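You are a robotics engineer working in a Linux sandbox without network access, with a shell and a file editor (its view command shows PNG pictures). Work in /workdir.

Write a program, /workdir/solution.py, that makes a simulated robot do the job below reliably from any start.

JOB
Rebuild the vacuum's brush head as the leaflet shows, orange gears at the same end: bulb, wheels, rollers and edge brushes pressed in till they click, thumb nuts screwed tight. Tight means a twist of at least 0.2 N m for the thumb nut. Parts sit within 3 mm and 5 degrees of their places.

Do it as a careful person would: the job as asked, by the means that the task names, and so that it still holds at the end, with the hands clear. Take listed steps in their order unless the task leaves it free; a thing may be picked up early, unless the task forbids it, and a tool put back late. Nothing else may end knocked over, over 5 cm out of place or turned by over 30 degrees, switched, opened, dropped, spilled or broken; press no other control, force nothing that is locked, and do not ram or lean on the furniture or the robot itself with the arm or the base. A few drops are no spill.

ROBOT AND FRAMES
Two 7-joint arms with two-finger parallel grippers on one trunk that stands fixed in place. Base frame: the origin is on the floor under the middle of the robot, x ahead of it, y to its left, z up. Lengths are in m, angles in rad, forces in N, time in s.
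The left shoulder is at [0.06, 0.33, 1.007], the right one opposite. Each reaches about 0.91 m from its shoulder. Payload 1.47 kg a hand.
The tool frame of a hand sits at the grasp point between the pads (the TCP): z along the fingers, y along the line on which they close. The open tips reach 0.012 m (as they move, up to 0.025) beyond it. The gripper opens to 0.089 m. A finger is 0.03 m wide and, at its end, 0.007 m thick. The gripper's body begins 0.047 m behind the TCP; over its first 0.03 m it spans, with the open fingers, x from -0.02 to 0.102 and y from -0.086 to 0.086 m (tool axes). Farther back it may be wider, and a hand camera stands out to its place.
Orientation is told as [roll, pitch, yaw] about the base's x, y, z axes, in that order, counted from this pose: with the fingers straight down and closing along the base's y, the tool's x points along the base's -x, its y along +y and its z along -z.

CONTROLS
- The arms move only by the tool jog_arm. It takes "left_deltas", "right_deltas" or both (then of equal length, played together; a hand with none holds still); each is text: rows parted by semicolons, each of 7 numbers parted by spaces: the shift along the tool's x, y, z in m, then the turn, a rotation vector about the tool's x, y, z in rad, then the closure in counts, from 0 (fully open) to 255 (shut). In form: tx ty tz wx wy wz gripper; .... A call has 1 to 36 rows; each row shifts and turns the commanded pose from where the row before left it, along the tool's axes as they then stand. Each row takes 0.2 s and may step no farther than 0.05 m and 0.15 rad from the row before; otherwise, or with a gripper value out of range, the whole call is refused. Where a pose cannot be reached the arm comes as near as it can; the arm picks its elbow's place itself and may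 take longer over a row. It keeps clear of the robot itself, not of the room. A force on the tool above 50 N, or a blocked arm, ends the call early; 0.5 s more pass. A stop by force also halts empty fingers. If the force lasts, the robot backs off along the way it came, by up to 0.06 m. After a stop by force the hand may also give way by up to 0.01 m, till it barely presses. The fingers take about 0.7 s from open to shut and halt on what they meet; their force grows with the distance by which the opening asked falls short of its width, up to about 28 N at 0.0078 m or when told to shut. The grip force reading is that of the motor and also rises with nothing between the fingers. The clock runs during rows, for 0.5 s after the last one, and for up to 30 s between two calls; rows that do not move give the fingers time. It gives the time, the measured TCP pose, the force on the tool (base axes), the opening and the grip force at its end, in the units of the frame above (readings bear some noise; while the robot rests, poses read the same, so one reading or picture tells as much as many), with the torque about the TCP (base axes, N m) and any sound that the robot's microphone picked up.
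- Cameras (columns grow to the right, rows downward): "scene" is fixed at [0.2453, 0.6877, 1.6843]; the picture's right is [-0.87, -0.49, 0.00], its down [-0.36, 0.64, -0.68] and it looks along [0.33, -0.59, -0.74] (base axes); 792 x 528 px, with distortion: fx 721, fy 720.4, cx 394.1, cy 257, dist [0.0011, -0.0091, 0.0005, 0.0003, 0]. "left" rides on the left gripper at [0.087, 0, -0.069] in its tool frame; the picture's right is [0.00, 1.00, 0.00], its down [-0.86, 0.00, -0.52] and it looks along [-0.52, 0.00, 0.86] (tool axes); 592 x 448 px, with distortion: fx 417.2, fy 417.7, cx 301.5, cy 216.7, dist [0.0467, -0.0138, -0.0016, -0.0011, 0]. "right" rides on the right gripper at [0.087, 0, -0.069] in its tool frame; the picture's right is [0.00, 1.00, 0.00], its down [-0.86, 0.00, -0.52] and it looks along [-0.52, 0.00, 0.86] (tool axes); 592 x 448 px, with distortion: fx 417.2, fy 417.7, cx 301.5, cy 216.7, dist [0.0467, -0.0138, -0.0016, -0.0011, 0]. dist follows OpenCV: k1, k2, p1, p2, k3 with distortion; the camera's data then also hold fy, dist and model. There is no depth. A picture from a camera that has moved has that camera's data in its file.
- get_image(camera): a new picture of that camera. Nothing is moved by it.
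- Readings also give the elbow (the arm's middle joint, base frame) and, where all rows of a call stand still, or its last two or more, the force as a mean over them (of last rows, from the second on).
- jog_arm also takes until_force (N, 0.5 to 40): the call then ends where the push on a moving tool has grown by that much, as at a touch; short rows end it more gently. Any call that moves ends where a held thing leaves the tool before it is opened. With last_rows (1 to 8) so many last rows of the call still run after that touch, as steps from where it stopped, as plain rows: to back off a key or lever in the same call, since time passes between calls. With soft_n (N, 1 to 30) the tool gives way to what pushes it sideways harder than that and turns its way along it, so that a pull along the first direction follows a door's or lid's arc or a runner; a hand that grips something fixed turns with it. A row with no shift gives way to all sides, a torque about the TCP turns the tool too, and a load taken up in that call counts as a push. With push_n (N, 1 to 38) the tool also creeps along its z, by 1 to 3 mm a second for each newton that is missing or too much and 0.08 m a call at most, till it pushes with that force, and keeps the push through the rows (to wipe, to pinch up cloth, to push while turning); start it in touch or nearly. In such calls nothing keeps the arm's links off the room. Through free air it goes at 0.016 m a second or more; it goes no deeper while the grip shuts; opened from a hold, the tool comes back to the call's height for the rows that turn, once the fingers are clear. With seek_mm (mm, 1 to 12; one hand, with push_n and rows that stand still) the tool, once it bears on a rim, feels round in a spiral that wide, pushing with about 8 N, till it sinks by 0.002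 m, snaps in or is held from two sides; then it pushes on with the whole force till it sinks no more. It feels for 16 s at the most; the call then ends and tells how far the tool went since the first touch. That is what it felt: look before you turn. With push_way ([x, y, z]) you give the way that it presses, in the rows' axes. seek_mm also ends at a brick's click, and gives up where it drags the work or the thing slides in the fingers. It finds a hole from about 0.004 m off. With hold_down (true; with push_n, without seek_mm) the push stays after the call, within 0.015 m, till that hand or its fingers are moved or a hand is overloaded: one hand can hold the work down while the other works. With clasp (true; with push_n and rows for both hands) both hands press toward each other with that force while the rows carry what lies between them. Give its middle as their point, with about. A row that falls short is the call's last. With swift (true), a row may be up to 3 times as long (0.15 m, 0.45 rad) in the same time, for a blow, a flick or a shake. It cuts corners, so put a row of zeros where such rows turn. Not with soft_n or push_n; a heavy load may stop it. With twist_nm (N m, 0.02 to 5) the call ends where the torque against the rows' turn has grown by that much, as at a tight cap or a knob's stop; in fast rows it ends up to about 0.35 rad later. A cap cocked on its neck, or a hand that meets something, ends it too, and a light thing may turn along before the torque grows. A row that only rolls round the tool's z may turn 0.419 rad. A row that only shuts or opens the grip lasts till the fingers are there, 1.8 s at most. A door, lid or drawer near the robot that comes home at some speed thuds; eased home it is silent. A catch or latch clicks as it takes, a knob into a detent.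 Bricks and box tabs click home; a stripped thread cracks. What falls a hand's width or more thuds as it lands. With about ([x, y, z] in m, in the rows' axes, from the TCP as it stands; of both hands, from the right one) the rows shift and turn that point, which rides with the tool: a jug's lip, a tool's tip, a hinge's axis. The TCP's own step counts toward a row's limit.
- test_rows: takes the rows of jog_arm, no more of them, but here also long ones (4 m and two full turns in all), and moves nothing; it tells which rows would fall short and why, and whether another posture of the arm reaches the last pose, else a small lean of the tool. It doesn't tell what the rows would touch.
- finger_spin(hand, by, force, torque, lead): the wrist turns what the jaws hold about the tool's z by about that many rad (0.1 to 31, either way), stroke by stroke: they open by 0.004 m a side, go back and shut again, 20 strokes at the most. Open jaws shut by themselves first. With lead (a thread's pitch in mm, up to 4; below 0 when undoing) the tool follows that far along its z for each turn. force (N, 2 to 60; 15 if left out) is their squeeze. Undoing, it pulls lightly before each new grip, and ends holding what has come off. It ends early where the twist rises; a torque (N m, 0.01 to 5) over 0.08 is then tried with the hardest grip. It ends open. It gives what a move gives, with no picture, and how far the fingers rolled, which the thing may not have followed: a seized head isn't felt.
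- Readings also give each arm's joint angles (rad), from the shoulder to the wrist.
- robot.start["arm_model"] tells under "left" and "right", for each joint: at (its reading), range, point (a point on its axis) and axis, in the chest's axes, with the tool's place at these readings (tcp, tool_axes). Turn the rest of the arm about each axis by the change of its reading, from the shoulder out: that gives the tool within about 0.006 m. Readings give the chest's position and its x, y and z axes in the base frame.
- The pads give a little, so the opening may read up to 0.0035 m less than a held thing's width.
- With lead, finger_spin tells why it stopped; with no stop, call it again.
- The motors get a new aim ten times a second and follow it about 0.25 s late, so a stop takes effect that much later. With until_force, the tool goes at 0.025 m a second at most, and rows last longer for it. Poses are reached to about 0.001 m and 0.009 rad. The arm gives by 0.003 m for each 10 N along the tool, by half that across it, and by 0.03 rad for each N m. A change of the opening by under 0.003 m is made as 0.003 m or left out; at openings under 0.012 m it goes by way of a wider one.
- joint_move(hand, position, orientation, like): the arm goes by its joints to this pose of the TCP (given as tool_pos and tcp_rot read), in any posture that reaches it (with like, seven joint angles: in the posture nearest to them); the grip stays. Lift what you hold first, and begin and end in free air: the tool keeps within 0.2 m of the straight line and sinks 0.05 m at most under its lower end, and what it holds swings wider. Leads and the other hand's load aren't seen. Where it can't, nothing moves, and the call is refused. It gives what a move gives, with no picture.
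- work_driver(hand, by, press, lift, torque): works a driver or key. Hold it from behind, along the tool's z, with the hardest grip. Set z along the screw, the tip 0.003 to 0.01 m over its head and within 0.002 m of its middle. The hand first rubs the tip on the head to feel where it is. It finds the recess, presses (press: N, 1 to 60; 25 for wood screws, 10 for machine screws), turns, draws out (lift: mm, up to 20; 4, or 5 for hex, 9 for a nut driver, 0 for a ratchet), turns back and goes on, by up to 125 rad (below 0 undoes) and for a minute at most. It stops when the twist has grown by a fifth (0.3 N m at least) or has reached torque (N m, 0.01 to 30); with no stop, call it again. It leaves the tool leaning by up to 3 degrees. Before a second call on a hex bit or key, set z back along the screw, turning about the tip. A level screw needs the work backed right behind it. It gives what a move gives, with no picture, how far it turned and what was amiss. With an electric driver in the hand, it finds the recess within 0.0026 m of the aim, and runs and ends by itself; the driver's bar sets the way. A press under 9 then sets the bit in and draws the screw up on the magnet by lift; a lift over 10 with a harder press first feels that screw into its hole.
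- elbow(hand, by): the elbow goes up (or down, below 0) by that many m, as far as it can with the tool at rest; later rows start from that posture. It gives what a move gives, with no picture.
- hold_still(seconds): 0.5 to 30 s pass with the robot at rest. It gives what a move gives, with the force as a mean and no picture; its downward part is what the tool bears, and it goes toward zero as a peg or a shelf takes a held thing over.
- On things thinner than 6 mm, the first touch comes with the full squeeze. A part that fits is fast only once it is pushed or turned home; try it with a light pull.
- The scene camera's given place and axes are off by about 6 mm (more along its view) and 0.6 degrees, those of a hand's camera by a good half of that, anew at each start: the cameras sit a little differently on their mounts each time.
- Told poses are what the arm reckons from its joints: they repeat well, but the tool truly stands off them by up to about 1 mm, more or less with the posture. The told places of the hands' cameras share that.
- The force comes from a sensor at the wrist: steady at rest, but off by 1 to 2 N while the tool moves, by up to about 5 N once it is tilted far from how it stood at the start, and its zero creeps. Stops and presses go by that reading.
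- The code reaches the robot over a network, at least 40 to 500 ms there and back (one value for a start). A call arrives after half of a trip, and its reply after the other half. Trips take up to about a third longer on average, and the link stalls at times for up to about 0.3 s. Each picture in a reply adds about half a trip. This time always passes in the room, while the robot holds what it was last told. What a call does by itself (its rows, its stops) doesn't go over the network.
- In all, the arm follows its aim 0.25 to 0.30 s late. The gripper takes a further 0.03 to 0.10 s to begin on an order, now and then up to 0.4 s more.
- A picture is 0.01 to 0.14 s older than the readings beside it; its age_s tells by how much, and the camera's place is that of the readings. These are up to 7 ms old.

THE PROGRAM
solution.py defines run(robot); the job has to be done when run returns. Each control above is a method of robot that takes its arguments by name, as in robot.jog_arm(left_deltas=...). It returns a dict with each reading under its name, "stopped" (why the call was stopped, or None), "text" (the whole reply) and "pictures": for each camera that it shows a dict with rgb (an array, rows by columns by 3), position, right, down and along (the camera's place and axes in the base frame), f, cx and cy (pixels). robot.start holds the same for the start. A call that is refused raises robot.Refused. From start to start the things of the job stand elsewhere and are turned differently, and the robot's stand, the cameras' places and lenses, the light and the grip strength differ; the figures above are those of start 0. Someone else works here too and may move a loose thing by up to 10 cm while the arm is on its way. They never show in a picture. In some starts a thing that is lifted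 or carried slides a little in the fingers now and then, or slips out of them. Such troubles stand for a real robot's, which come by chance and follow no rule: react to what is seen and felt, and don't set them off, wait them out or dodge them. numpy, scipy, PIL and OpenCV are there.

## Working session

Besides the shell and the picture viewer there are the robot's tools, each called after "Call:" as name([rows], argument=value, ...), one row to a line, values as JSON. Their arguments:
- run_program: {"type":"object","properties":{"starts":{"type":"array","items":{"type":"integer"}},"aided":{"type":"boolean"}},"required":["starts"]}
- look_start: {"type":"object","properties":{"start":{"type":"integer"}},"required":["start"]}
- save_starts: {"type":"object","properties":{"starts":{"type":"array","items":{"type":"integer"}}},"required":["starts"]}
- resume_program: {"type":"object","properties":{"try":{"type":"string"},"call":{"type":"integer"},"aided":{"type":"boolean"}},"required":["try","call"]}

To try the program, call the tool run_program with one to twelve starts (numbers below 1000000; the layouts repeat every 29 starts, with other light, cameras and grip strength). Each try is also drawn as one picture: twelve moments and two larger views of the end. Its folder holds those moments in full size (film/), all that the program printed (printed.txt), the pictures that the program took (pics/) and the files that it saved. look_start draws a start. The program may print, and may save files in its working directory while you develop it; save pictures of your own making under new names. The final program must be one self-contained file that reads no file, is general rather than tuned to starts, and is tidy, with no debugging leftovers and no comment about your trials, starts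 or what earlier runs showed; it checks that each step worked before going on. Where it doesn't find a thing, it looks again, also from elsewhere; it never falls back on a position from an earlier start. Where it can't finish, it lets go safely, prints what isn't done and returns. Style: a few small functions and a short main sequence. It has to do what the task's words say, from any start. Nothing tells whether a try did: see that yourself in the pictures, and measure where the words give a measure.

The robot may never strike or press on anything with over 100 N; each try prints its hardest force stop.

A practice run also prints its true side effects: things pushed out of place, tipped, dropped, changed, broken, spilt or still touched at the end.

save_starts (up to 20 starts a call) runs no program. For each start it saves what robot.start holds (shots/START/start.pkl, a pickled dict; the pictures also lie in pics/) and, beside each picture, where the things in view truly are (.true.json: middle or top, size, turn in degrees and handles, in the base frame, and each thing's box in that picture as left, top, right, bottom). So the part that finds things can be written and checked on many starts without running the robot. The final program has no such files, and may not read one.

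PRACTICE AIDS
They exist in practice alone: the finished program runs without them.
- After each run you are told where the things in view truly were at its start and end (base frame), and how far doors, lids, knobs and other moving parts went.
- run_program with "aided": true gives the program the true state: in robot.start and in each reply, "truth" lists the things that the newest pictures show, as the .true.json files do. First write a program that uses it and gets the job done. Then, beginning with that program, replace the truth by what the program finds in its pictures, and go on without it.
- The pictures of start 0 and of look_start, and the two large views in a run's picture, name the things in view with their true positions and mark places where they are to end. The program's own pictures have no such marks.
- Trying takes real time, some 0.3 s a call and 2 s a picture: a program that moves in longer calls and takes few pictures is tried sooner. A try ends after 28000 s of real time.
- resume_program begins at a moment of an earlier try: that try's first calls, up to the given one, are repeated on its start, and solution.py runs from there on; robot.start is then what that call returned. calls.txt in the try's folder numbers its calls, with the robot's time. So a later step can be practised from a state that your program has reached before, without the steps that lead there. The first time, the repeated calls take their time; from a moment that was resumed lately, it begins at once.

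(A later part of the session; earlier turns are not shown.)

```bash
cd /workdir && cat src/c_view.py src/d_arm.py
```

```text
# ---------------------------------------------------------------- pictures and model fitting

MOUNT = np.array([[0, -0.856, -0.517, 0.0867],       # a hand's camera in its tool frame
                  [1, 0, 0, 0],
                  [0, -0.517, 0.856, -0.0692],
                  [0, 0, 0, 1.0]])


def tip_reach(opening):
    """How far the finger tips stand beyond the TCP."""
    return np.interp(opening, [0, 0.02, 0.04, 0.06, 0.075, 0.089], [0.025, 0.0249, 0.0237, 0.0209, 0.0173, 0.012])


@functools.cache
def hand_shape(opening_mm, grown=0):
    """The fingers, the gripper with its camera and the wrist, in the tool frame."""
    inner, tip = opening_mm / 2 - grown, tip_reach(opening_mm * MM) / MM + grown
    sections = [(10, 7, 0, 3), (13, 7, 3, 6), (15.5, 7, 6, 38), (12, 14, 9.5, 38), (16, 17, 38, 80), (9, 30, 50, 58), (9, 50, 58, 80)]
    fingers = mirrored(lambda s: [solid for wide, thick, start, end in sections for solid in
                                  box(wide + grown, (s * inner, s * (inner + thick + 2 * grown)), (tip - end, tip - start))])
    body = box((-20, 50), 86, (-77, -47)) + box((50, 102), 50, (-95, -47)) + rod(Z, (-250, -77), 48)
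    return Shape(fingers) if grown else Shape(fingers + body, pitch=3)


class View:
    """A picture with its camera's lens and pose, and the hand that is in the way."""

    def __init__(self, picture, mount, tool, opening):
        self.focal = np.array([picture["f"], picture.get("fy", picture["f"])])
        self.centre = np.array([picture["cx"], picture["cy"]])
        self.dist = np.array(picture.get("dist", np.zeros(5)), float)
        self.mount, self.tool, self.fingers = mount, tool, hand_shape(round(opening / MM), grown=1)
        tones = np.log(cv2.GaussianBlur(picture["rgb"].astype(np.float32), (0, 0), 0.8) + 12)
        grey = tones.mean(2, keepdims=True)
        self.tones = np.dstack([grey, cv2.GaussianBlur(tones - grey, (0, 0), 0.7) * 1.3])
        dx, dy = (cv2.Sobel(self.tones, cv2.CV_32F, *order, scale=1 / 8) for order in ((1, 0), (0, 1)))
        strength = (dx * dx + dy * dy).sum(2, keepdims=True) + 0.04 ** 2
        self.grain = np.dstack([(dx * dx - dy * dy).sum(2), 2 * (dx * dy).sum(2)]) / strength

    @property
    def camera(self):
        return self.tool @ self.mount.local

    def pixels(self, points):
        x, y, z = carry(inv(self.camera), points).T
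        x, y = (np.array([x, y]) / np.maximum(z, 1e-3)).clip(-1.2, 1.2)
        (k1, k2, p1, p2, k3), r = self.dist, x * x + y * y
        radial = 1 + r * (k1 + r * (k2 + r * k3))
        return self.centre + self.focal * np.c_[x * radial + 2 * p1 * x * y + p2 * (r + 2 * x * x),
                                                y * radial + 2 * p2 * x * y + p1 * (r + 2 * y * y)]

    def pixel_size(self, point):
        return np.linalg.norm(point - self.camera[:3, 3], axis=-1) / self.focal[0]

    def outline(self, thing, scene, spacing=3, framed=True):
        """Points so many pixels apart on what is in sight of a thing's outline (in its own frame), with their normals in the picture."""
        pose = thing.pose
        lines = thing.shape.outline((inv(pose) @ self.camera)[:3, 3])
        lines = lines[np.arange(0, len(lines), max(spacing * self.pixel_size(pose[:3, 3]) / thing.shape.pitch, 1)).astype(int)]
        points = carry(pose, lines[:, :3])
        pixels = self.pixels(points)
        way = self.pixels(carry(pose, lines[:, :3] + lines[:, 3:] * MM)) - pixels
        keep = np.linalg.norm(way, axis=1) * self.pixel_size(points) > 0.3 * MM
        screens = [(other.shape, other.pose) for other in scene]
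        if framed:
            keep &= ((pixels > 4) & (pixels < np.array(self.tones.shape[1::-1]) - 5)).all(1)
            screens.append((self.fingers, self.tool))
        for shape, place in screens:
            back = inv(place)
            keep[keep] = ~shape.hides(carry(back, points[keep]), (back @ self.camera)[:3, 3])
        return lines[keep, :3], unit(way[keep, ::-1] * [1, -1])

    def nearest_edges(self, pixels, normals, reach):
        """The offset to the likeliest edge along each normal, and how clear that edge is (0 to 1)."""
        offsets = np.arange(-reach - 0.5, reach + 0.6, 0.5)

        def tones(out, aside):
            return sample(self.tones, (pixels + aside * normals[:, ::-1] * [1, -1])[:, None] + (offsets + out)[:, None] * normals[:, None])

        contrast = np.linalg.norm(sum(tones(0.7, aside) - tones(-0.7, aside) for aside in (-1.5, 0, 1.5)), axis=2) / 4.2
        before, middle, after = contrast[:, :-2], contrast[:, 1:-1], contrast[:, 2:]
        clear = (middle >= before) * (middle > after) * middle ** 2 / (middle ** 2 + 0.05 ** 2)
        best = np.arange(len(pixels)), (clear * np.exp(-(offsets[1:-1] / reach) ** 2)).argmax(1)
        bend = np.maximum(2 * middle - before - after, 1e-9)[best]
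        return offsets[1:-1][best[1]] + (0.25 * (after - before)[best] / bend).clip(-0.5, 0.5), clear[best]


def sample(image, pixels):
    return cv2.remap(image, pixels.astype(np.float32), None, cv2.INTER_LINEAR)


def doubled(normals):
    """Directions at twice the angle, so that opposite ones are alike; a view's grain is told in this way."""
    return np.c_[normals[:, 0] ** 2 - normals[:, 1] ** 2, 2 * normals[:, 0] * normals[:, 1]]


def traces(views, shown, scene, **options):
    found = [(view, thing, *view.outline(thing, scene, **options)) for view in views for thing in shown]
    return [trace for trace in found if len(trace[2])]


def support(views, shown, scene):
    """How well the pictures' edges bear out the outlines of these things: near 0 by chance, 1 at best."""
    votes = [(sample(view.grain, view.pixels(carry(thing.pose, points))[None])[0] * doubled(normals)).sum(1)
             for view, thing, points, normals in traces(views, shown, scene)]
    return sum(v.sum() for v in votes) / (sum(map(len, votes)) + 5)


def fit(views, shown, scene, free, reaches=(4, 3, 2.5, 2, 2)):
    """Move the free frames till the shown things' outlines lie on the pictures' edges.

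    free tells for each frame how far it may be off (in mm and degrees, along the axes of what it rides on).
    """
    stiffness = np.concatenate([np.array(slack) * np.repeat([MM, np.pi / 180], 3) + 1e-6 for slack in free.values()]) ** -2
    moved, outlines = np.zeros(len(stiffness)), traces(views, shown, scene)
    for reach in reaches:
        normal_matrix, pull = np.diag(stiffness), -stiffness * moved
        for view, thing, points, normals in outlines:
            points, camera = carry(thing.pose, points), view.camera
            offsets, clear = view.nearest_edges(view.pixels(points), normals, reach)
            local = carry(inv(camera), points)
            push = np.c_[normals, -(normals * local[:, :2]).sum(1) / local[:, 2]] * view.focal[0] / local[:, 2:] @ camera[:3, :3].T
            slopes = []
            for frame in free:
                sign, axes, pose = (-1, view.tool, camera) if frame is view.mount else (thing.rides_on(frame), frame.ground, frame.pose)
                slopes += [sign * push @ axes[:3, :3], sign * np.cross(points - pose[:3, 3], push) @ axes[:3, :3]]
            slopes, weights = np.hstack(slopes), 0.3 * clear / (1 + (offsets / (0.35 * reach)) ** 2) ** 2
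            normal_matrix += slopes.T @ (slopes * weights[:, None])
            pull += slopes.T @ (weights * offsets)
        step = np.linalg.solve(normal_matrix, pull)
        moved += step
        for frame, part in zip(free, step.reshape(-1, 6)):
            frame.local = nudge(frame.local, part)


def search(views, frame, shown, span, sweep, cell, axis=Z, count=1):
    """The likeliest local poses of a frame that may have slid by span in the plane across axis, and turned by sweep."""
    start, axes = frame.local, np.roll(frame.ground[:3, :3], 2 - axis, 1)
    origin = frame.pose[:3, 3]
    radius = max(np.linalg.norm(thing.pose[:3, 3] - origin) + thing.shape.radius for thing in shown)
    slide, rim = int(span / cell + 0.99), int(radius / cell) + 1
    plane = (np.mgrid[:2 * (slide + rim) + 1, :2 * (slide + rim) + 1].transpose(1, 2, 0) - slide - rim) * cell @ axes[:, :2].T + origin
    grains = {view: cv2.GaussianBlur(view.grain, (0, 0), max(0.5 * cell / view.pixel_size(origin), 0.5)) for view in views}
    angles = np.linspace(-sweep, sweep, 2 * int(sweep * radius / cell / 1.5 + 0.99) + 1)
    scores, layers = np.zeros((len(angles), 2 * slide + 1, 2 * slide + 1), np.float32), {}
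    for score, angle in zip(scores, angles):
        frame.local = nudge(start, np.eye(6)[3 + axis] * angle)
        total = 10
        for view in views:
            outlines = traces([view], shown, shown, spacing=radius / 14 / view.pixel_size(origin), framed=span < 0.03)
            for _, thing, points, normals in outlines:
                cells = np.rint((carry(thing.pose, points) - origin) @ axes / cell).astype(int) + [rim, rim, 0]
                total += len(cells)
                for (i, j, k), way in zip(cells, doubled(normals).astype(np.float32)):
                    if (view, k) not in layers:
                        pixels = view.pixels((plane + k * cell * axes[:, 2]).reshape(-1, 3)).reshape(*plane.shape[:2], 2)
                        layers[view, k] = sample(grains[view], pixels).transpose(2, 0, 1).copy()
                    window = layers[view, k][:, i:i + 2 * slide + 1, j:j + 2 * slide + 1]
                    score += window[0] * way[0] + window[1] * way[1]
        score /= total
    frame.local = start
    peaks = np.argwhere(scores == ndimage.maximum_filter(scores, 7))
    peaks = peaks[np.argsort(-scores[tuple(peaks.T)])[:count]]
    return [nudge(start, np.r_[np.roll([(i - slide) * cell, (j - slide) * cell, 0], axis - 2), np.eye(3)[axis] * angles[a]])
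            for a, i, j in peaks]


# ---------------------------------------------------------------- arms

HOVER = TABLE + 0.145        # at this height of the TCP, a held part clears everything on the table


def hand_pose(point, yaw, lean=(0, 0)):
    """A hand turned by yaw (at pi its camera is on the far side), then leant by a level rotation vector."""
    return shift(*point) @ turn(*lean) @ turn(z=yaw) @ DOWN


def lean_of(pose):
    axis = np.cross([0, 0, -1.0], pose[:3, 2])
    return unit(axis)[:2] * np.arctan2(np.linalg.norm(axis), -pose[2, 2])


class Arm(Frame):
    """One arm with its gripper and camera; as a frame, it is the measured tool pose."""

    def __init__(self, robot, side):
        super().__init__()
        self.robot, self.side, self.sign = robot, side, 1 if side == "left" else -1
        model, chest = robot.start["arm_model"][side], np.array(robot.start["chest position"])
        self.zero, self.limits = np.array(model["at"]), np.array(model["range"])
        self.pivots, self.axes = np.array(model["point"]) + chest, unit(np.array(model["axis"], float))
        self.zero_tool = shift(*(chest + model["tcp"])) @ turn(*Rotation.from_matrix(np.array(model["tool_axes"]).T).as_rotvec())
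        self.shoulder = chest + [0.06, self.sign * 0.33, 0]
        self.mount = Frame(local=MOUNT)
        self.home = hand_pose([0.42, self.sign * 0.42, TABLE + 0.23], np.pi)
        self.closure = 0
        self.note(robot.start)
        self.aim = self.pose

    def note(self, reply):
        self.reply = reply
        self.local = shift(*self.read("tool_pos")) @ turn(*Rotation.from_euler("xyz", self.read("tcp_rot")).as_rotvec()) @ DOWN

    def read(self, name):
        return self.reply[f"{self.side}_{name}"]

    def bearing(self, pose):
        return np.arctan2(*(pose[:3, 3] - self.shoulder)[1::-1])

    def heading(self, pose):
        """The hand's yaw, counted so that the wrist's stop is never crossed between two headings."""
        yaw = yaw_of(turn(*-lean_of(pose)) @ pose @ DOWN)
        return self.bearing(pose) + (yaw - self.bearing(pose)) % (2 * np.pi)

    def posture(self, pose):
        """The joint angles for a pose with the elbow up, or None where it is not within easy reach."""
        bearing = self.bearing(pose)
        angles = np.array([-self.sign * bearing, 0.6, 0, 1.5, 0, 0.9, self.sign * (self.heading(pose) - bearing - np.pi)])
        for _ in range(20):
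            link, axes, pivots = np.eye(4), [], []
            for axis, pivot, angle in zip(self.axes, self.pivots, angles - self.zero):
                axes.append(link[:3, :3] @ axis)
                pivots.append(carry(link, pivot))
                link = link @ shift(*pivot) @ turn(*axis * angle) @ shift(*-pivot)
            tool = link @ self.zero_tool
            miss = np.r_[(pose - tool)[:3, 3], steps(pose @ inv(tool))[3:], -angles[2]]
            if np.abs(miss).max() < 1e-3:
                within = (angles > self.limits[:, 0] + 0.1).all() and (angles < self.limits[:, 1] - 0.1).all()
                return angles if within and angles[3] > 0.62 and abs(angles[6]) < 2.8 else None
            slopes = np.vstack([np.cross(axes, tool[:3, 3] - pivots).T, np.transpose(axes), np.eye(7)[2]])
            step = np.linalg.solve(slopes.T @ slopes + 1e-4 * np.eye(7), slopes.T @ miss)
            angles += step / max(1, 2 * np.abs(step).max())
        return None

    def reaches(self, *poses):
        return all(self.posture(pose) is not None for pose in poses)

    def settle(self, pose):
        """Go through free air to a pose, taking the elbow-up posture."""
        self.note(self.robot.joint_move(hand=self.side, position=pose[:3, 3].tolist(), like=self.posture(pose).tolist(),
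                                        orientation=Rotation.from_matrix((pose @ DOWN)[:3, :3]).as_euler("xyz").tolist()))
        self.aim = pose

    def between(self, start, goal, pace):
        a, b = (np.r_[pose[:3, 3], self.heading(pose), lean_of(pose)] for pose in (start, goal))
        size = max(np.linalg.norm((b - a)[:3]) / pace, (abs(b[3] - a[3]) + np.linalg.norm((b - a)[4:])) / 0.14)
        return [hand_pose(c[:3], c[3], c[4:]) for c in np.linspace(a, b, int(size + 1.999))[1:]]

    def move(self, *goals, pace=0.045, opening=None, **options):
        """Go through these poses; tells whether the last one was reached without a stop."""
        if opening is not None:
            self.closure = round(255 * np.clip(1 - opening / 0.089, 0, 1))
        path = [self.aim if (apart(self.aim, self.pose) < [0.002, 0.02]).all() else self.pose]
        for goal in goals:
            path += self.between(path[-1], goal, pace)
        path += path * (len(path) == 1)
        for first in range(0, len(path) - 1, 36):
            leg = path[first:first + 37]
            rows = ";".join(" ".join(f"{x:.6f}" for x in steps(inv(a) @ b)) + f" {self.closure}" for a, b in zip(leg, leg[1:]))
            self.note(self.robot.jog_arm(**{f"{self.side}_deltas": rows}, **options))
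            if self.reply["stopped"] or any("out of reach" in key for key in self.reply):
                self.aim = self.pose
                return False
            self.aim = leg[-1]
        return True

    def trim(self, goal):
        """Go to a pose nearby, and take out what the joints leave of the way."""
        for _ in range(4):
            self.move(goal)
            if (apart(self.pose, goal) < [0.0005, 0.005]).all():
                return
            self.aim = self.pose

    def push(self, newtons, **options):
        """Bear down with that force."""
        rows = ";".join([f"0 0 0 0 0 0 {self.closure}"] * 6)
        way = (self.pose[:3, :3].T @ [0, 0, -1]).tolist()
        self.note(self.robot.jog_arm(**{f"{self.side}_deltas": rows}, push_n=newtons, push_way=way, **options))
        self.aim = self.pose

    def rise(self, by, pace=0.045):
        return self.move(raised(self.pose, by), pace=pace)

    def travel(self, goal, opening=None):
        """Go up, across and down to a pose."""
        free = self.move(*[raised(pose, max(HOVER - pose[2, 3], 0)) for pose in (self.pose, goal)], goal, opening=opening)
        if free and apart(self.pose, goal)[0] > 0.003:
            self.move(goal)
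        if apart(self.pose, goal)[0] > 0.01:
            raise Trouble(f"the {self.side} arm was stopped on its way: {self.reply['stopped']}")

    def park(self):
        if apart(self.aim, self.home)[0] > 0.01:
            self.travel(self.home)
            if abs(self.read("joint angles")[2]) > 0.25:
                self.settle(self.home)

    def look(self):
        picture = self.robot.get_image(camera=self.side)["pictures"][self.side]
        return View(picture, self.mount, self.pose, self.read("gripper_width"))
```

```bash
cd /workdir && cat src/e_bench.py src/f_drag.py
```

```text
# ---------------------------------------------------------------- finding things

STANDING = (3, 3, 1, 0.15, 0.15, 2)      # how far a fit may move a thing that stands on something flat


def levelled(local, height):
    return shift(*local[:2, 3], height) @ turn(z=yaw_of(local))


def viewpoint(target, distance, yaw, lean=(0, 0)):
    """The hand pose from which the camera has the target in the free part of its picture."""
    pose = hand_pose([0, 0, 0], yaw, lean)
    return shift(*target - carry(pose @ MOUNT, unit(np.array([0, -0.1, 1])) * distance)) @ pose


class Bench:
    """The arms, and what is known of the things on the table."""

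    def __init__(self, robot):
        self.arms = Arm(robot, "left"), Arm(robot, "right")
        self.table = Frame(local=shift(z=TABLE))
        self.shell = Thing("shell", SHELL, self.table)
        self.trays = Thing("drive tray", DRIVE_TRAY, self.table), Thing("sole tray", SOLE_TRAY, self.table)
        self.parts = parts_in_order(self.shell, *self.trays)
        self.plate = next(part for part in self.parts if part.name == "sole plate")
        self.known, self.edge = [], None

    def fixtures(self, thing):
        """A thing with the parts that are held fast on it."""
        fast = [part for part in self.parts if not part.loose and thing in (part.base, part.base.base) and part is not thing]
        return [thing] + [each for part in fast for each in self.fixtures(part)]

    def others(self, thing):
        return [other for other in self.known if not other.rides_on(thing)]

    def take_turn(self, arm):
        """Get the other arm out of the way of this one."""
        for other in self.arms:
            if other is not arm:
                other.park()

    def match(self, views, thing, starts, span, sweep):
        """Put a thing where it best fits the pictures, from these local poses; tell the support."""
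        shown, others = self.fixtures(thing), self.others(thing)
        scene = others + shown + [part for part in self.known if part.rides_on(thing) and part not in shown]
        cell, results = np.clip(min(span, thing.shape.radius) / 25, 0.0015, 0.006), [(0, thing.local)]
        for start in starts:
            thing.local = start
            for thing.local in search(views, thing, shown, span, sweep, cell, count=1 if span < 0.03 else 6):
                if cell > 0.003:
                    thing.local = search(views, thing, shown, 1.4 * cell, 0.06, 0.002)[0]
                fit(views, shown, scene, {thing: STANDING})
                if all(other.shape.distance(carry(inv(other.pose), [thing.pose[:3, 3]])) > 0.004
                       for other in others if isinstance(other, Part) and thing in self.parts):
                    results.append((support(views, shown, scene), thing.local))
        score, thing.local = max(results, key=lambda result: result[0])
        return score

    def rests(self, thing, point):
        """The local poses in which a thing may lie over a point of the base frame."""
        x, y, _ = carry(inv(thing.ground), point)
        floor = 0 if thing.base is self.table else 0.0123 if thing.name == "sole plate" else 0.004
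        turns = [turn()] + [turn(y=np.pi / 2)] * (thing.name == "edge brush")
        return [shift(x, y, floor - carry(rest, thing.shape.skin)[:, 2].min()) @ rest for rest in turns]

    def spot(self, view, thing, point, span):
        """Search one picture round a point for a thing, in any turn; tell the support."""
        sweep = 0 if thing.name == "thumb nut" else np.pi
        return self.match([view], thing, self.rests(thing, point), span, sweep)

    def overview(self, arm, y):
        self.take_turn(arm)
        arm.travel(hand_pose([0.62, y, TABLE + 0.43], np.pi, (0, -0.58)), opening=0.089)
        return arm.look()

    def find(self, thing, views=()):
        """Search the whole table for a thing: in the given overviews, then in new ones."""
        last = thing.pose[1, 3]
        stands = sorted([(arm, arm.sign * y) for arm in self.arms for y in (0.05, 0.25, 0.45)], key=lambda stand: abs(stand[1] - last))
        for view in itertools.chain(views, (self.overview(*stand) for stand in stands)):
            if self.spot(view, thing, [0.68, view.camera[1, 3], TABLE], 0.25) > thing.sure:
                self.known = [other for other in self.known if other not in self.fixtures(thing)] + self.fixtures(thing)
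                return
        raise Trouble(f"the {thing.name} is nowhere to be seen")

    def follow(self, view, thing):
        """Correct a standing thing's pose from a picture that should show it; tell whether it did."""
        before = thing.local
        if (self.match([view], thing, [levelled(before, 0)], 0.012, 0.06) > 0.35
                or self.match([view], thing, [levelled(before, 0)], 0.13, np.pi) > thing.sure):
            return True
        thing.local = before
        return False

    def front_edge(self, view):
        """Where the table ends towards the robot: the first sharp, straight change of tone in front of the trays."""
        x, y, _ = view.camera[:3, 3]
        xs = np.arange(min(tray.pose[0, 3] for tray in self.trays) - 0.17, x - 0.25, -0.002)
        strips = [view.pixels([(x, y + aside, TABLE) for aside in np.linspace(-0.15, 0.15, 31)]) for x in xs]
        tones = sample(view.tones, np.array(strips))
        change = np.median(np.linalg.norm(tones[3:] - tones[:-3], axis=2), axis=1)
        return xs[(change > 0.6 * change.max()).argmax() + 2]

    def survey(self):
        """Find everything, and learn how the cameras sit."""
        for arm in self.arms:
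            arm.settle(arm.home)
        left, right = [[self.overview(arm, arm.sign * y) for y in (0.33, 0.05)] for arm in self.arms]
        self.find(self.shell, [left[1], right[1]])
        for arm in self.arms[::-1]:
            if not self.calibrate(arm):
                self.find(self.shell)
                self.calibrate(arm)
        self.find(self.trays[0], left + right)
        self.find(self.trays[1], right + left)
        for part in self.parts:
            if part.loose:
                self.find(part, right)
        self.edge = np.mean([self.front_edge(view) for view in (left[1], right[1])])

    def calibrate(self, arm):
        """Learn how the camera sits on the hand, from looks at the shell with the hand turned and leant."""
        self.take_turn(arm)
        shell, views, bearing = self.shell, [], arm.bearing(self.shell.pose)
        for swing, least in (-1.7, 0), (-0.85, 0.4), (0, 0), (0.85, 0.4), (1.7, 0):
            poses = [viewpoint(carry(shell.pose, [0, 0, 0.02]), 0.25, bearing + np.pi + swing, lean * np.array([np.sin(bearing), -np.cos(bearing)]))
                     for lean in np.arange(least, 1, 0.1)]
            arm.travel(next(pose for pose in poses if arm.reaches(pose)), opening=0.089)
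            views.append(arm.look())

        def matched(view):
            return self.match([view], shell, [levelled(shell.local, 0)], 0.018, 0.06)

        def merit(mount):
            arm.mount.local = mount
            return matched(views[1]) + matched(views[3])

        arm.mount.local = max((MOUNT @ at(z=out) for out in range(-12, 13, 4)), key=merit)
        for _ in range(2):
            places = [shell.pose[:3, 3] for view in views if matched(view) is not None]
            errors = np.vstack([np.c_[np.eye(3), view.tool[:3, :3]] for view in views] + [np.eye(6)[2]])
            place, offset = np.linalg.lstsq(errors, np.r_[np.concatenate(places), TABLE], rcond=None)[0].reshape(2, 3)
            arm.mount.local = shift(*-offset) @ arm.mount.local
            shell.local = levelled(shift(*place) @ turn(z=yaw_of(shell.local)), 0)
            fit(views, [shell], self.known, {shell: (5, 5, 1, 0.1, 0.1, 3), arm.mount: (5, 5, 5, 1, 1, 1)}, (5, 4, 3, 2.5, 2, 2, 2))
        return min(support([view], [shell], self.known) for view in views) > 0.47

    def clearance(self, pose, opening, things):
        """How near a hand in that pose comes to the table or to these things."""
        shape = hand_shape(round(opening / MM))
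        return min(gap(shape, pose, things), carry(pose, shape.skin)[:, 2].min() - TABLE)


# ---------------------------------------------------------------- sliding the shell and the trays within reach

FACING = -np.pi / 2          # the yaw at which the shell and the trays are worked on


def hold_of(grip, flip=0, tilt=0):
    """The hand's pose in the frame of the part that it grips."""
    return at(*grip.spot, grip.yaw + flip) @ turn(y=np.radians(tilt)) @ shift(z=grip.tips * MM + tip_reach(grip.width * MM)) @ DOWN


def handles(bench, thing):
    """Grasps on a thing's walls, in its own frame."""
    x, y = np.array([0.1385, 0.0935] if thing is bench.shell else thing.shape.skin.max(0)[:2] - 0.0015)
    tips = 0.03 if thing is bench.shell else 0.0055
    spots = [(s * x, along * y, 90) for s in (-1, 1) for along in (-0.72, -0.3, 0.2, 0.6)]
    spots += [(along * x, s * y, 0) for s in (-1, 1) for along in (-0.7, -0.35, 0, 0.35, 0.7)]
    grasps = [shift(x, y, tips + tip_reach(0)) @ at(yaw=yaw + flip) @ DOWN for x, y, yaw in spots for flip in (0, 180)]
    if bench.plate.base is thing is bench.shell:
        return [bench.plate.local @ hold_of(bench.plate.grips[0], flip) for flip in (0, 180)]
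    return [grasp for grasp in grasps if thing.shape.distance(carry(grasp, [[0, 0, tip_reach(0) - 0.001]])) < 0]


def route(start, *goals):
    """Poses on the table in short steps from start through the goals."""
    poses = [start]
    for goal in goals:
        last = poses[-1]
        way, angle = (goal - last)[:3, 3], wrap(yaw_of(goal) - yaw_of(last))
        count = int(max(np.linalg.norm(way) / 0.03, abs(angle) / 0.25)) + 1
        poses += [nudge(last, np.r_[way, 0, 0, angle] * k / count) for k in range(1, count + 1)]
    return poses


def best_pull(bench, thing, poses):
    """The arm and handle that take a thing farthest along these poses, and how many of them."""
    free = [arm for arm in bench.arms if not any(part.base is arm for part in bench.parts)]
    pulls = []
    for handle in handles(bench, thing):
        room = bench.clearance(thing.pose @ handle, 0.018, [other for other in bench.known if other is not thing])
        if room > 0.001 and bench.clearance(raised(thing.pose @ handle, 0.003), 0.018, [thing]) > 0.003:
            for arm in free:
                count = len(list(itertools.takewhile(lambda pose: arm.reaches(pose @ handle), poses)))
                if count > 1 and arm.reaches(raised(poses[0] @ handle, 0.11), raised(poses[count - 1] @ handle, 0.11)):
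                    lever = abs(np.cross(poses[0][:3, :3] @ handle[:3, 3], unit((poses[count - 1] - poses[0])[:3, 3]))[2])
                    effort = lever + np.linalg.norm((poses[0] @ handle)[:3, 3] - arm.shoulder) + 0.02 * abs(arm.posture(poses[0] @ handle)[6])
                    pulls.append((count - effort, arm, handle, count))
    if not pulls:
        raise Trouble(f"no hand can get hold of the {thing.name}")
    return max(pulls, key=lambda pull: pull[0])[1:]


def slide(bench, thing, goal, via=None):
    """Slide the shell or a tray over the table to a pose, holding it by a wall, in as many pulls as it takes."""
    for _ in range(7):
        distance, angle = apart(thing.pose, goal)
        if distance < 0.012 and angle < 0.09:
            return
        start = levelled(thing.pose, TABLE)
        poses = route(start, *([via(start)] if via else []), goal)
        arm, handle, count = best_pull(bench, thing, poses)
        bench.take_turn(arm)
        arm.travel(raised(start @ handle, 0.11), opening=0.06)
        if not bench.follow(arm.look(), thing):
            bench.find(thing)
        elif apart(thing.pose, start)[0] < 0.025:
            grasp = levelled(thing.pose, TABLE) @ handle
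            arm.move(raised(grasp, 0.06), raised(grasp, 0.035), opening=0.018)
            if arm.move(grasp, until_force=5):
                arm.move(opening=0)
                arm.move(*[pose @ handle for pose in poses[1:count]], pace=0.016)
                thing.put(arm.pose @ inv(handle), bench.table)
                arm.move(opening=0.018)
            arm.travel(raised(arm.aim, 0.11))
            arm.move(opening=0.06)
            if not bench.follow(arm.look(), thing):
                bench.find(thing)
    raise Trouble(f"the {thing.name} would not slide into place")


def facing(x, y):
    return shift(x, y, TABLE) @ turn(z=FACING)


def bring_trays(bench):
    """Slide the trays within reach, and apart to make room for the shell."""
    (drive, sole), plate = bench.trays, bench.plate
    slide(bench, drive, facing(0.63, max(drive.pose[1, 3], 0.365)))
    slide(bench, sole, facing(min(sole.pose[0, 3], 0.735 - plate.local[1, 3]), min(sole.pose[1, 3], -0.385)))


def bring_shell(bench, inset, y):
    """Slide the shell to the table's front."""
    goal = facing(bench.edge + inset, y)

    def room_to_turn(start):
        if apart(start, goal)[1] < 0.5:
            return start
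        return shift(min(start[0, 3], bench.edge + 0.14), np.clip(start[1, 3], -0.04, 0.04), TABLE) @ turn(z=yaw_of(start))

    slide(bench, bench.shell, goal, room_to_turn)
```

```bash
cd /workdir && cat src/g_parts.py dev/tr.py dev/ex6.py dev/build.sh dev/brief.py
```

```text
# ---------------------------------------------------------------- picking and placing

LOOK = 0.075                               # how far over a grasp or a seat the hand stops to look
IN_HAND = (1.5, 0.3, 1.5, 1, 3, 0.7)       # how far a fit may move a part in the fingers

# The hand's pose in the part's frame, the part's pose in the seat's, and the openings to take it and to let it go.
Plan = namedtuple("Plan", "arm grip grasp placed openings")


def ground_of(frame):
    """The shell, tray or loose thing that a frame rides on."""
    while frame.base.base is not None:
        frame = frame.base
    return frame


def best_stance(bench, arm, part, site, hold, width):
    """Of the turns that leave a part the same, the best for a hand that holds it at a site: cost, turn and opening."""
    stances, outward = [], (site.pose - ground_of(site).pose)[:3, 3] * [1, 1, 0]
    for yaw in part.turns:
        hand = site.pose @ at(yaw=yaw) @ hold
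        angles = arm.posture(hand)
        if angles is not None and arm.reaches(raised(hand, max(LOOK, HOVER - hand[2, 3]))):
            for margin in 0.008, 0.004, 0.0025:
                room = bench.clearance(hand, width + 2 * margin, bench.others(part))
                if room > 0.001:
                    cramp = 200 * (0.004 - min(room, margin, 0.004)) - 10 * margin
                    strain = 0.05 * abs(angles[6]) + max(0.9 - angles[3], 0)
                    stances.append((cramp + strain + 1.5 * outward @ hand[:3, 0], at(yaw=yaw), width + 2 * margin))
    return min(stances, key=lambda stance: stance[0], default=None)


def plan_move(bench, part, seat):
    """The arm and the grasp that take a part from where it is to a seat."""
    plans = []
    for tilt in 0, 10, -10, 20, -20, 30, 40:
        for arm, grip, flip in itertools.product(bench.arms, part.grips, [0] if 180 in part.turns else [0, 180]):
            hold = hold_of(grip, flip, tilt)
            take = best_stance(bench, arm, part, part, hold, grip.width * MM)
            give = take and best_stance(bench, arm, part, seat, hold, grip.width * MM)
            if give:
                cost = take[0] + give[0] + abs(tilt) / 15 + 0.3 * part.grips.index(grip)
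                plans.append((cost, Plan(arm, grip, take[1] @ hold, give[1] @ inv(take[1]), (take[2], give[2]))))
        if plans and min(cost for cost, _ in plans) < abs(tilt) / 15 + 1:
            break
    if not plans:
        raise Trouble(f"no hand can take the {part.name} to its place")
    return min(plans, key=lambda plan: plan[0])[1]


def check(bench, view, part):
    """Correct the pose of a part that rests on something from a picture; tell the support."""
    bench.follow(view, ground_of(part))
    if part.loose:
        return bench.match([view], part, [part.local], 0.015, 0 if part.name == "thumb nut" else 0.3)
    fit([view], [part], bench.known, {part: (1, 1, 0.5, 2, 2, 2)})
    return support([view], [part], bench.known)


def pick(bench, part, plan):
    arm = plan.arm
    bench.take_turn(arm)
    arm.travel(raised(part.pose @ plan.grasp, LOOK), opening=0.06)
    seen = check(bench, arm.look(), part)
    grasp = part.pose @ plan.grasp
    arm.move(raised(grasp, 0.04), opening=plan.openings[0])
    if not arm.move(grasp, until_force=5):
        raise Trouble(f"the fingers met something on their way to the {part.name}")
    arm.trim(grasp)
    arm.move(opening=0)
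    held, ideal = inv(arm.pose) @ part.pose, inv(plan.grasp)
    part.base, part.local = arm, shift(*(held - ideal)[:3, 3] * [1, 0, 1]) @ ideal
    arm.rise(0.025, pace=0.006)


def in_hand(bench, view, part):
    fit([view], [part], bench.known, {part: IN_HAND})
    return support([view], [part], bench.known)


def lower_into(bench, part, seat, plan):
    """Line a held part up with its seat by sight and lower it till it bears; tell how far above the seat it stays."""
    arm = plan.arm

    def goal(lift):
        return raised(seat.pose @ plan.placed @ inv(part.local), lift)

    entry = next(lift for lift in np.arange(0, 1, 0.002) if gap(part.shape, raised(seat.pose, lift), bench.others(part)) > 0.003)
    arm.travel(goal(LOOK))
    for lift in entry + 0.004, entry:
        view = arm.look()
        in_hand(bench, view, part)
        bench.follow(view, ground_of(seat))
        arm.move(goal(lift))
    arm.trim(goal(entry))
    arm.move(goal(-0.004), pace=0.002, until_force=5)
    return (part.pose - seat.pose)[2, 3]


def let_go(arm, part, seat, plan):
    part.put(seat.pose @ plan.placed, seat.base)
    part.loose = False
    arm.move(opening=plan.openings[1])
    arm.rise(0.024, pace=0.004)


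def press(arm, part):
    """Press on a part with the shut fingers till it clicks."""
    arm.move(opening=0)
    arm.move(raised(arm.pose, -0.03), pace=0.003, until_force=4)
    for newtons in 14, 22, 30, 38, 41, 44, 47:
        if newtons <= 38:
            arm.push(newtons, soft_n=1)
        else:
            arm.rise(-(newtons - arm.read("wrist_force")[2]) / 2500)
        if "snap" in arm.reply.get("heard", ""):
            break
    arm.rise(0.05, pace=0.01)


def screw(arm):
    for _ in range(6):
        arm.note(arm.robot.finger_spin(hand=arm.side, by=31, force=25, torque=0.3, lead=1.0))
        trace(arm.reply["text"].split("chest axes")[1])
        if arm.reply["stopped"]:
            break


def install(bench, part):
    plan = plan_move(bench, part, part.seat)
    arm = plan.arm
    pick(bench, part, plan)
    high = lower_into(bench, part, part.seat, plan)
    if part.name == "thumb nut":
        save(bench, "nut on stud")
        screw(arm)
    elif high > 0.003:
        arm.push(10, seek_mm=4)
        trace("    after seek", (part.pose - part.seat.pose)[2, 3])
    let_go(arm, part, part.seat, plan)
    if part.clicks:
        press(arm, part)
    arm.move(raised(part.pose @ plan.grasp, LOOK), opening=0.06)
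    check(bench, arm.look(), part)


# ---- development only: tracing and checkpoints
def _wrap(cls, name, fmt):
    f = getattr(cls, name) if cls else globals()[name]
    def g(*a, **k):
        r = f(*a, **k); trace('    ' + name, fmt(r, *a, **k)); return r
    setattr(cls, name, g) if cls else globals().__setitem__(name, g)
def _show(P):
    s = steps(P); return np.round(np.r_[s[:3] * 1e3, np.degrees(s[3:])], 1).tolist()
def _true(P):
    T = [t for t in _TRUTH[0] or []]
    if not T: return ''
    t = min(T, key=lambda t: np.linalg.norm(t['centre'] - P[:3, 3]))
    return 'true %s %s yaw %s tilt %s' % (t['name'], np.round((t['centre'] - P[:3, 3]) * 1e3, 1).tolist(), t['yaw'], t['tilt'])
_TRUTH = [None]
_wrap(Bench, 'match', lambda r, s, v, t, st, sp, sw: '%s span %.3f -> %.2f %s' % (t.name, sp, r, _show(t.local)) if sp != 0.018 else '.')
_wrap(Bench, 'calibrate', lambda r, s, a: (r, _show(inv(MOUNT) @ a.mount.local), _show(s.shell.local)))
_wrap(None, 'plan_move', lambda r, b, p, s: '=== %s %s %s grasp %s open %s' % (p.name, r.arm.side, tuple(r.grip), _show(r.grasp @ DOWN), r.openings))
_wrap(None, 'check', lambda r, b, v, p: '%s %.2f local %s %s' % (p.name, r, _show(p.local), _true(p.pose)))
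def _frames(b): return [b.table, b.shell, *b.trays, *b.parts, *b.arms, *[a.mount for a in b.arms], *[p.seat for p in b.parts]]
def save(b, tag=''):
    F = _frames(b); ix = lambda f: None if f is None else [i for i, g in enumerate(F) if g is f][0]
    r = b.arms[0].robot
    st = dict(frames=[(ix(f.base), f.local, getattr(f, 'loose', None)) for f in F], known=[ix(f) for f in b.known],
              arms=[(a.aim, a.closure) for a in b.arms], start={k: v for k, v in _START[0].items() if k != 'pictures'},
              extra={k: v for k, v in b.__dict__.items() if k in ('edge', 'origins')})
    _pk.dump(st, open('state%d.pkl' % r._n, 'wb')); trace('--- state', r._n, tag)
_START = [None]
def load(robot, path):
    st = _pk.load(open(path, 'rb')); now = robot.start; robot.start = _START[0] = st['start']; b = Bench(robot); F = _frames(b)
    for f, (base, local, loose) in zip(F, st['frames']):
        f.base, f.local = None if base is None else F[base], local
        if loose is not None: f.loose = loose
    b.known = [F[i] for i in st['known']]; b.__dict__.update(st['extra']); robot._n = int(path.split('state')[-1][:-4])
    for a, (aim, cl) in zip(b.arms, st['arms']): a.aim, a.closure = aim, cl
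    return b
_wrap(None, 'in_hand', lambda r, b, v, p: '%s %.2f local %s %s' % (p.name, r, _show(p.local @ DOWN), _true(p.pose)))
_wrap(None, 'lower_into', lambda r, b, p, s, pl: '%s HIGH %.1f' % (p.name, r * 1e3))
def run(robot):
    b = Bench(robot); b.survey()
    bring_trays(b); bring_shell(b, 0.095, 0.06)
    for part in b.parts[:12]:
        if part is b.plate: bring_shell(b, 0.083, -0.07)
        save(b, part.name)
        install(b, part)
    save(b, 'done')
#!/bin/bash
# build.sh [extra files...]: dev build of solution.py with call logging;  build.sh final: the plain one
cd /workdir
if [ "$1" = final ]; then cat src/*.py > solution.py; else cat src/*.py dev/tr.py "$@" dev/logwrap.py > solution.py; fi
python3 -c "import ast;ast.parse(open('/workdir/solution.py').read())" && wc -l solution.py
import sys,re,glob
for run in sys.argv[1:]:
  for d in sorted(glob.glob('/workdir/runs/%s*'%run)):
    print('=====',d.split('/')[-1]);line='';lastw=None
    for l in open(d+'/trace.txt'):
        if l.startswith('--- state'):
            if 'nut on' in l: continue
            print(line);line=l.split('state')[1].strip()+':'
        elif 'check' in l:
            m=re.search(r' (-?\d\.\d\d) local.*?(true .*)?$',l);t=re.search(r'true .*?(\[.*?\]) yaw (\S+) tilt (\S+)',l);line+=' chk %s%s'%(m[1],' '+t[1].replace(' ','')+'t'+t[3] if t else '')
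        elif 'in_hand' in l:
            m=re.search(r' (-?\d\.\d\d) local (\[.*?\])',l);t=re.search(r'true .*?(\[.*?\]) yaw (\S+) tilt (\S+)',l);line+=' ih %s%s'%(m[1],t[1].replace(' ','')+'t'+t[3] if t else '')
        elif 'HIGH' in l: line+=' H'+l.split()[-1]
        elif 'after seek' in l: line+=' seek%.1f'%(1e3*float(l.split()[-1]))
        elif 'snap' in l: line+=' SNAP'+re.search(r'F \[.*?, .*?, (.*?)\]',l)[1]
        elif 'heard' in l: line+=' '+re.search(r"'heard', '(.*?)'",l)[1].upper()
        elif 'passed its limit' in l: line+=' LIMIT'
        elif 'match' in l and '0.130' in l: line+=' WIDE'
        elif not l.startswith(' ') and l.strip(): line+=' >'+l.strip()[:110]
    print(line)
```

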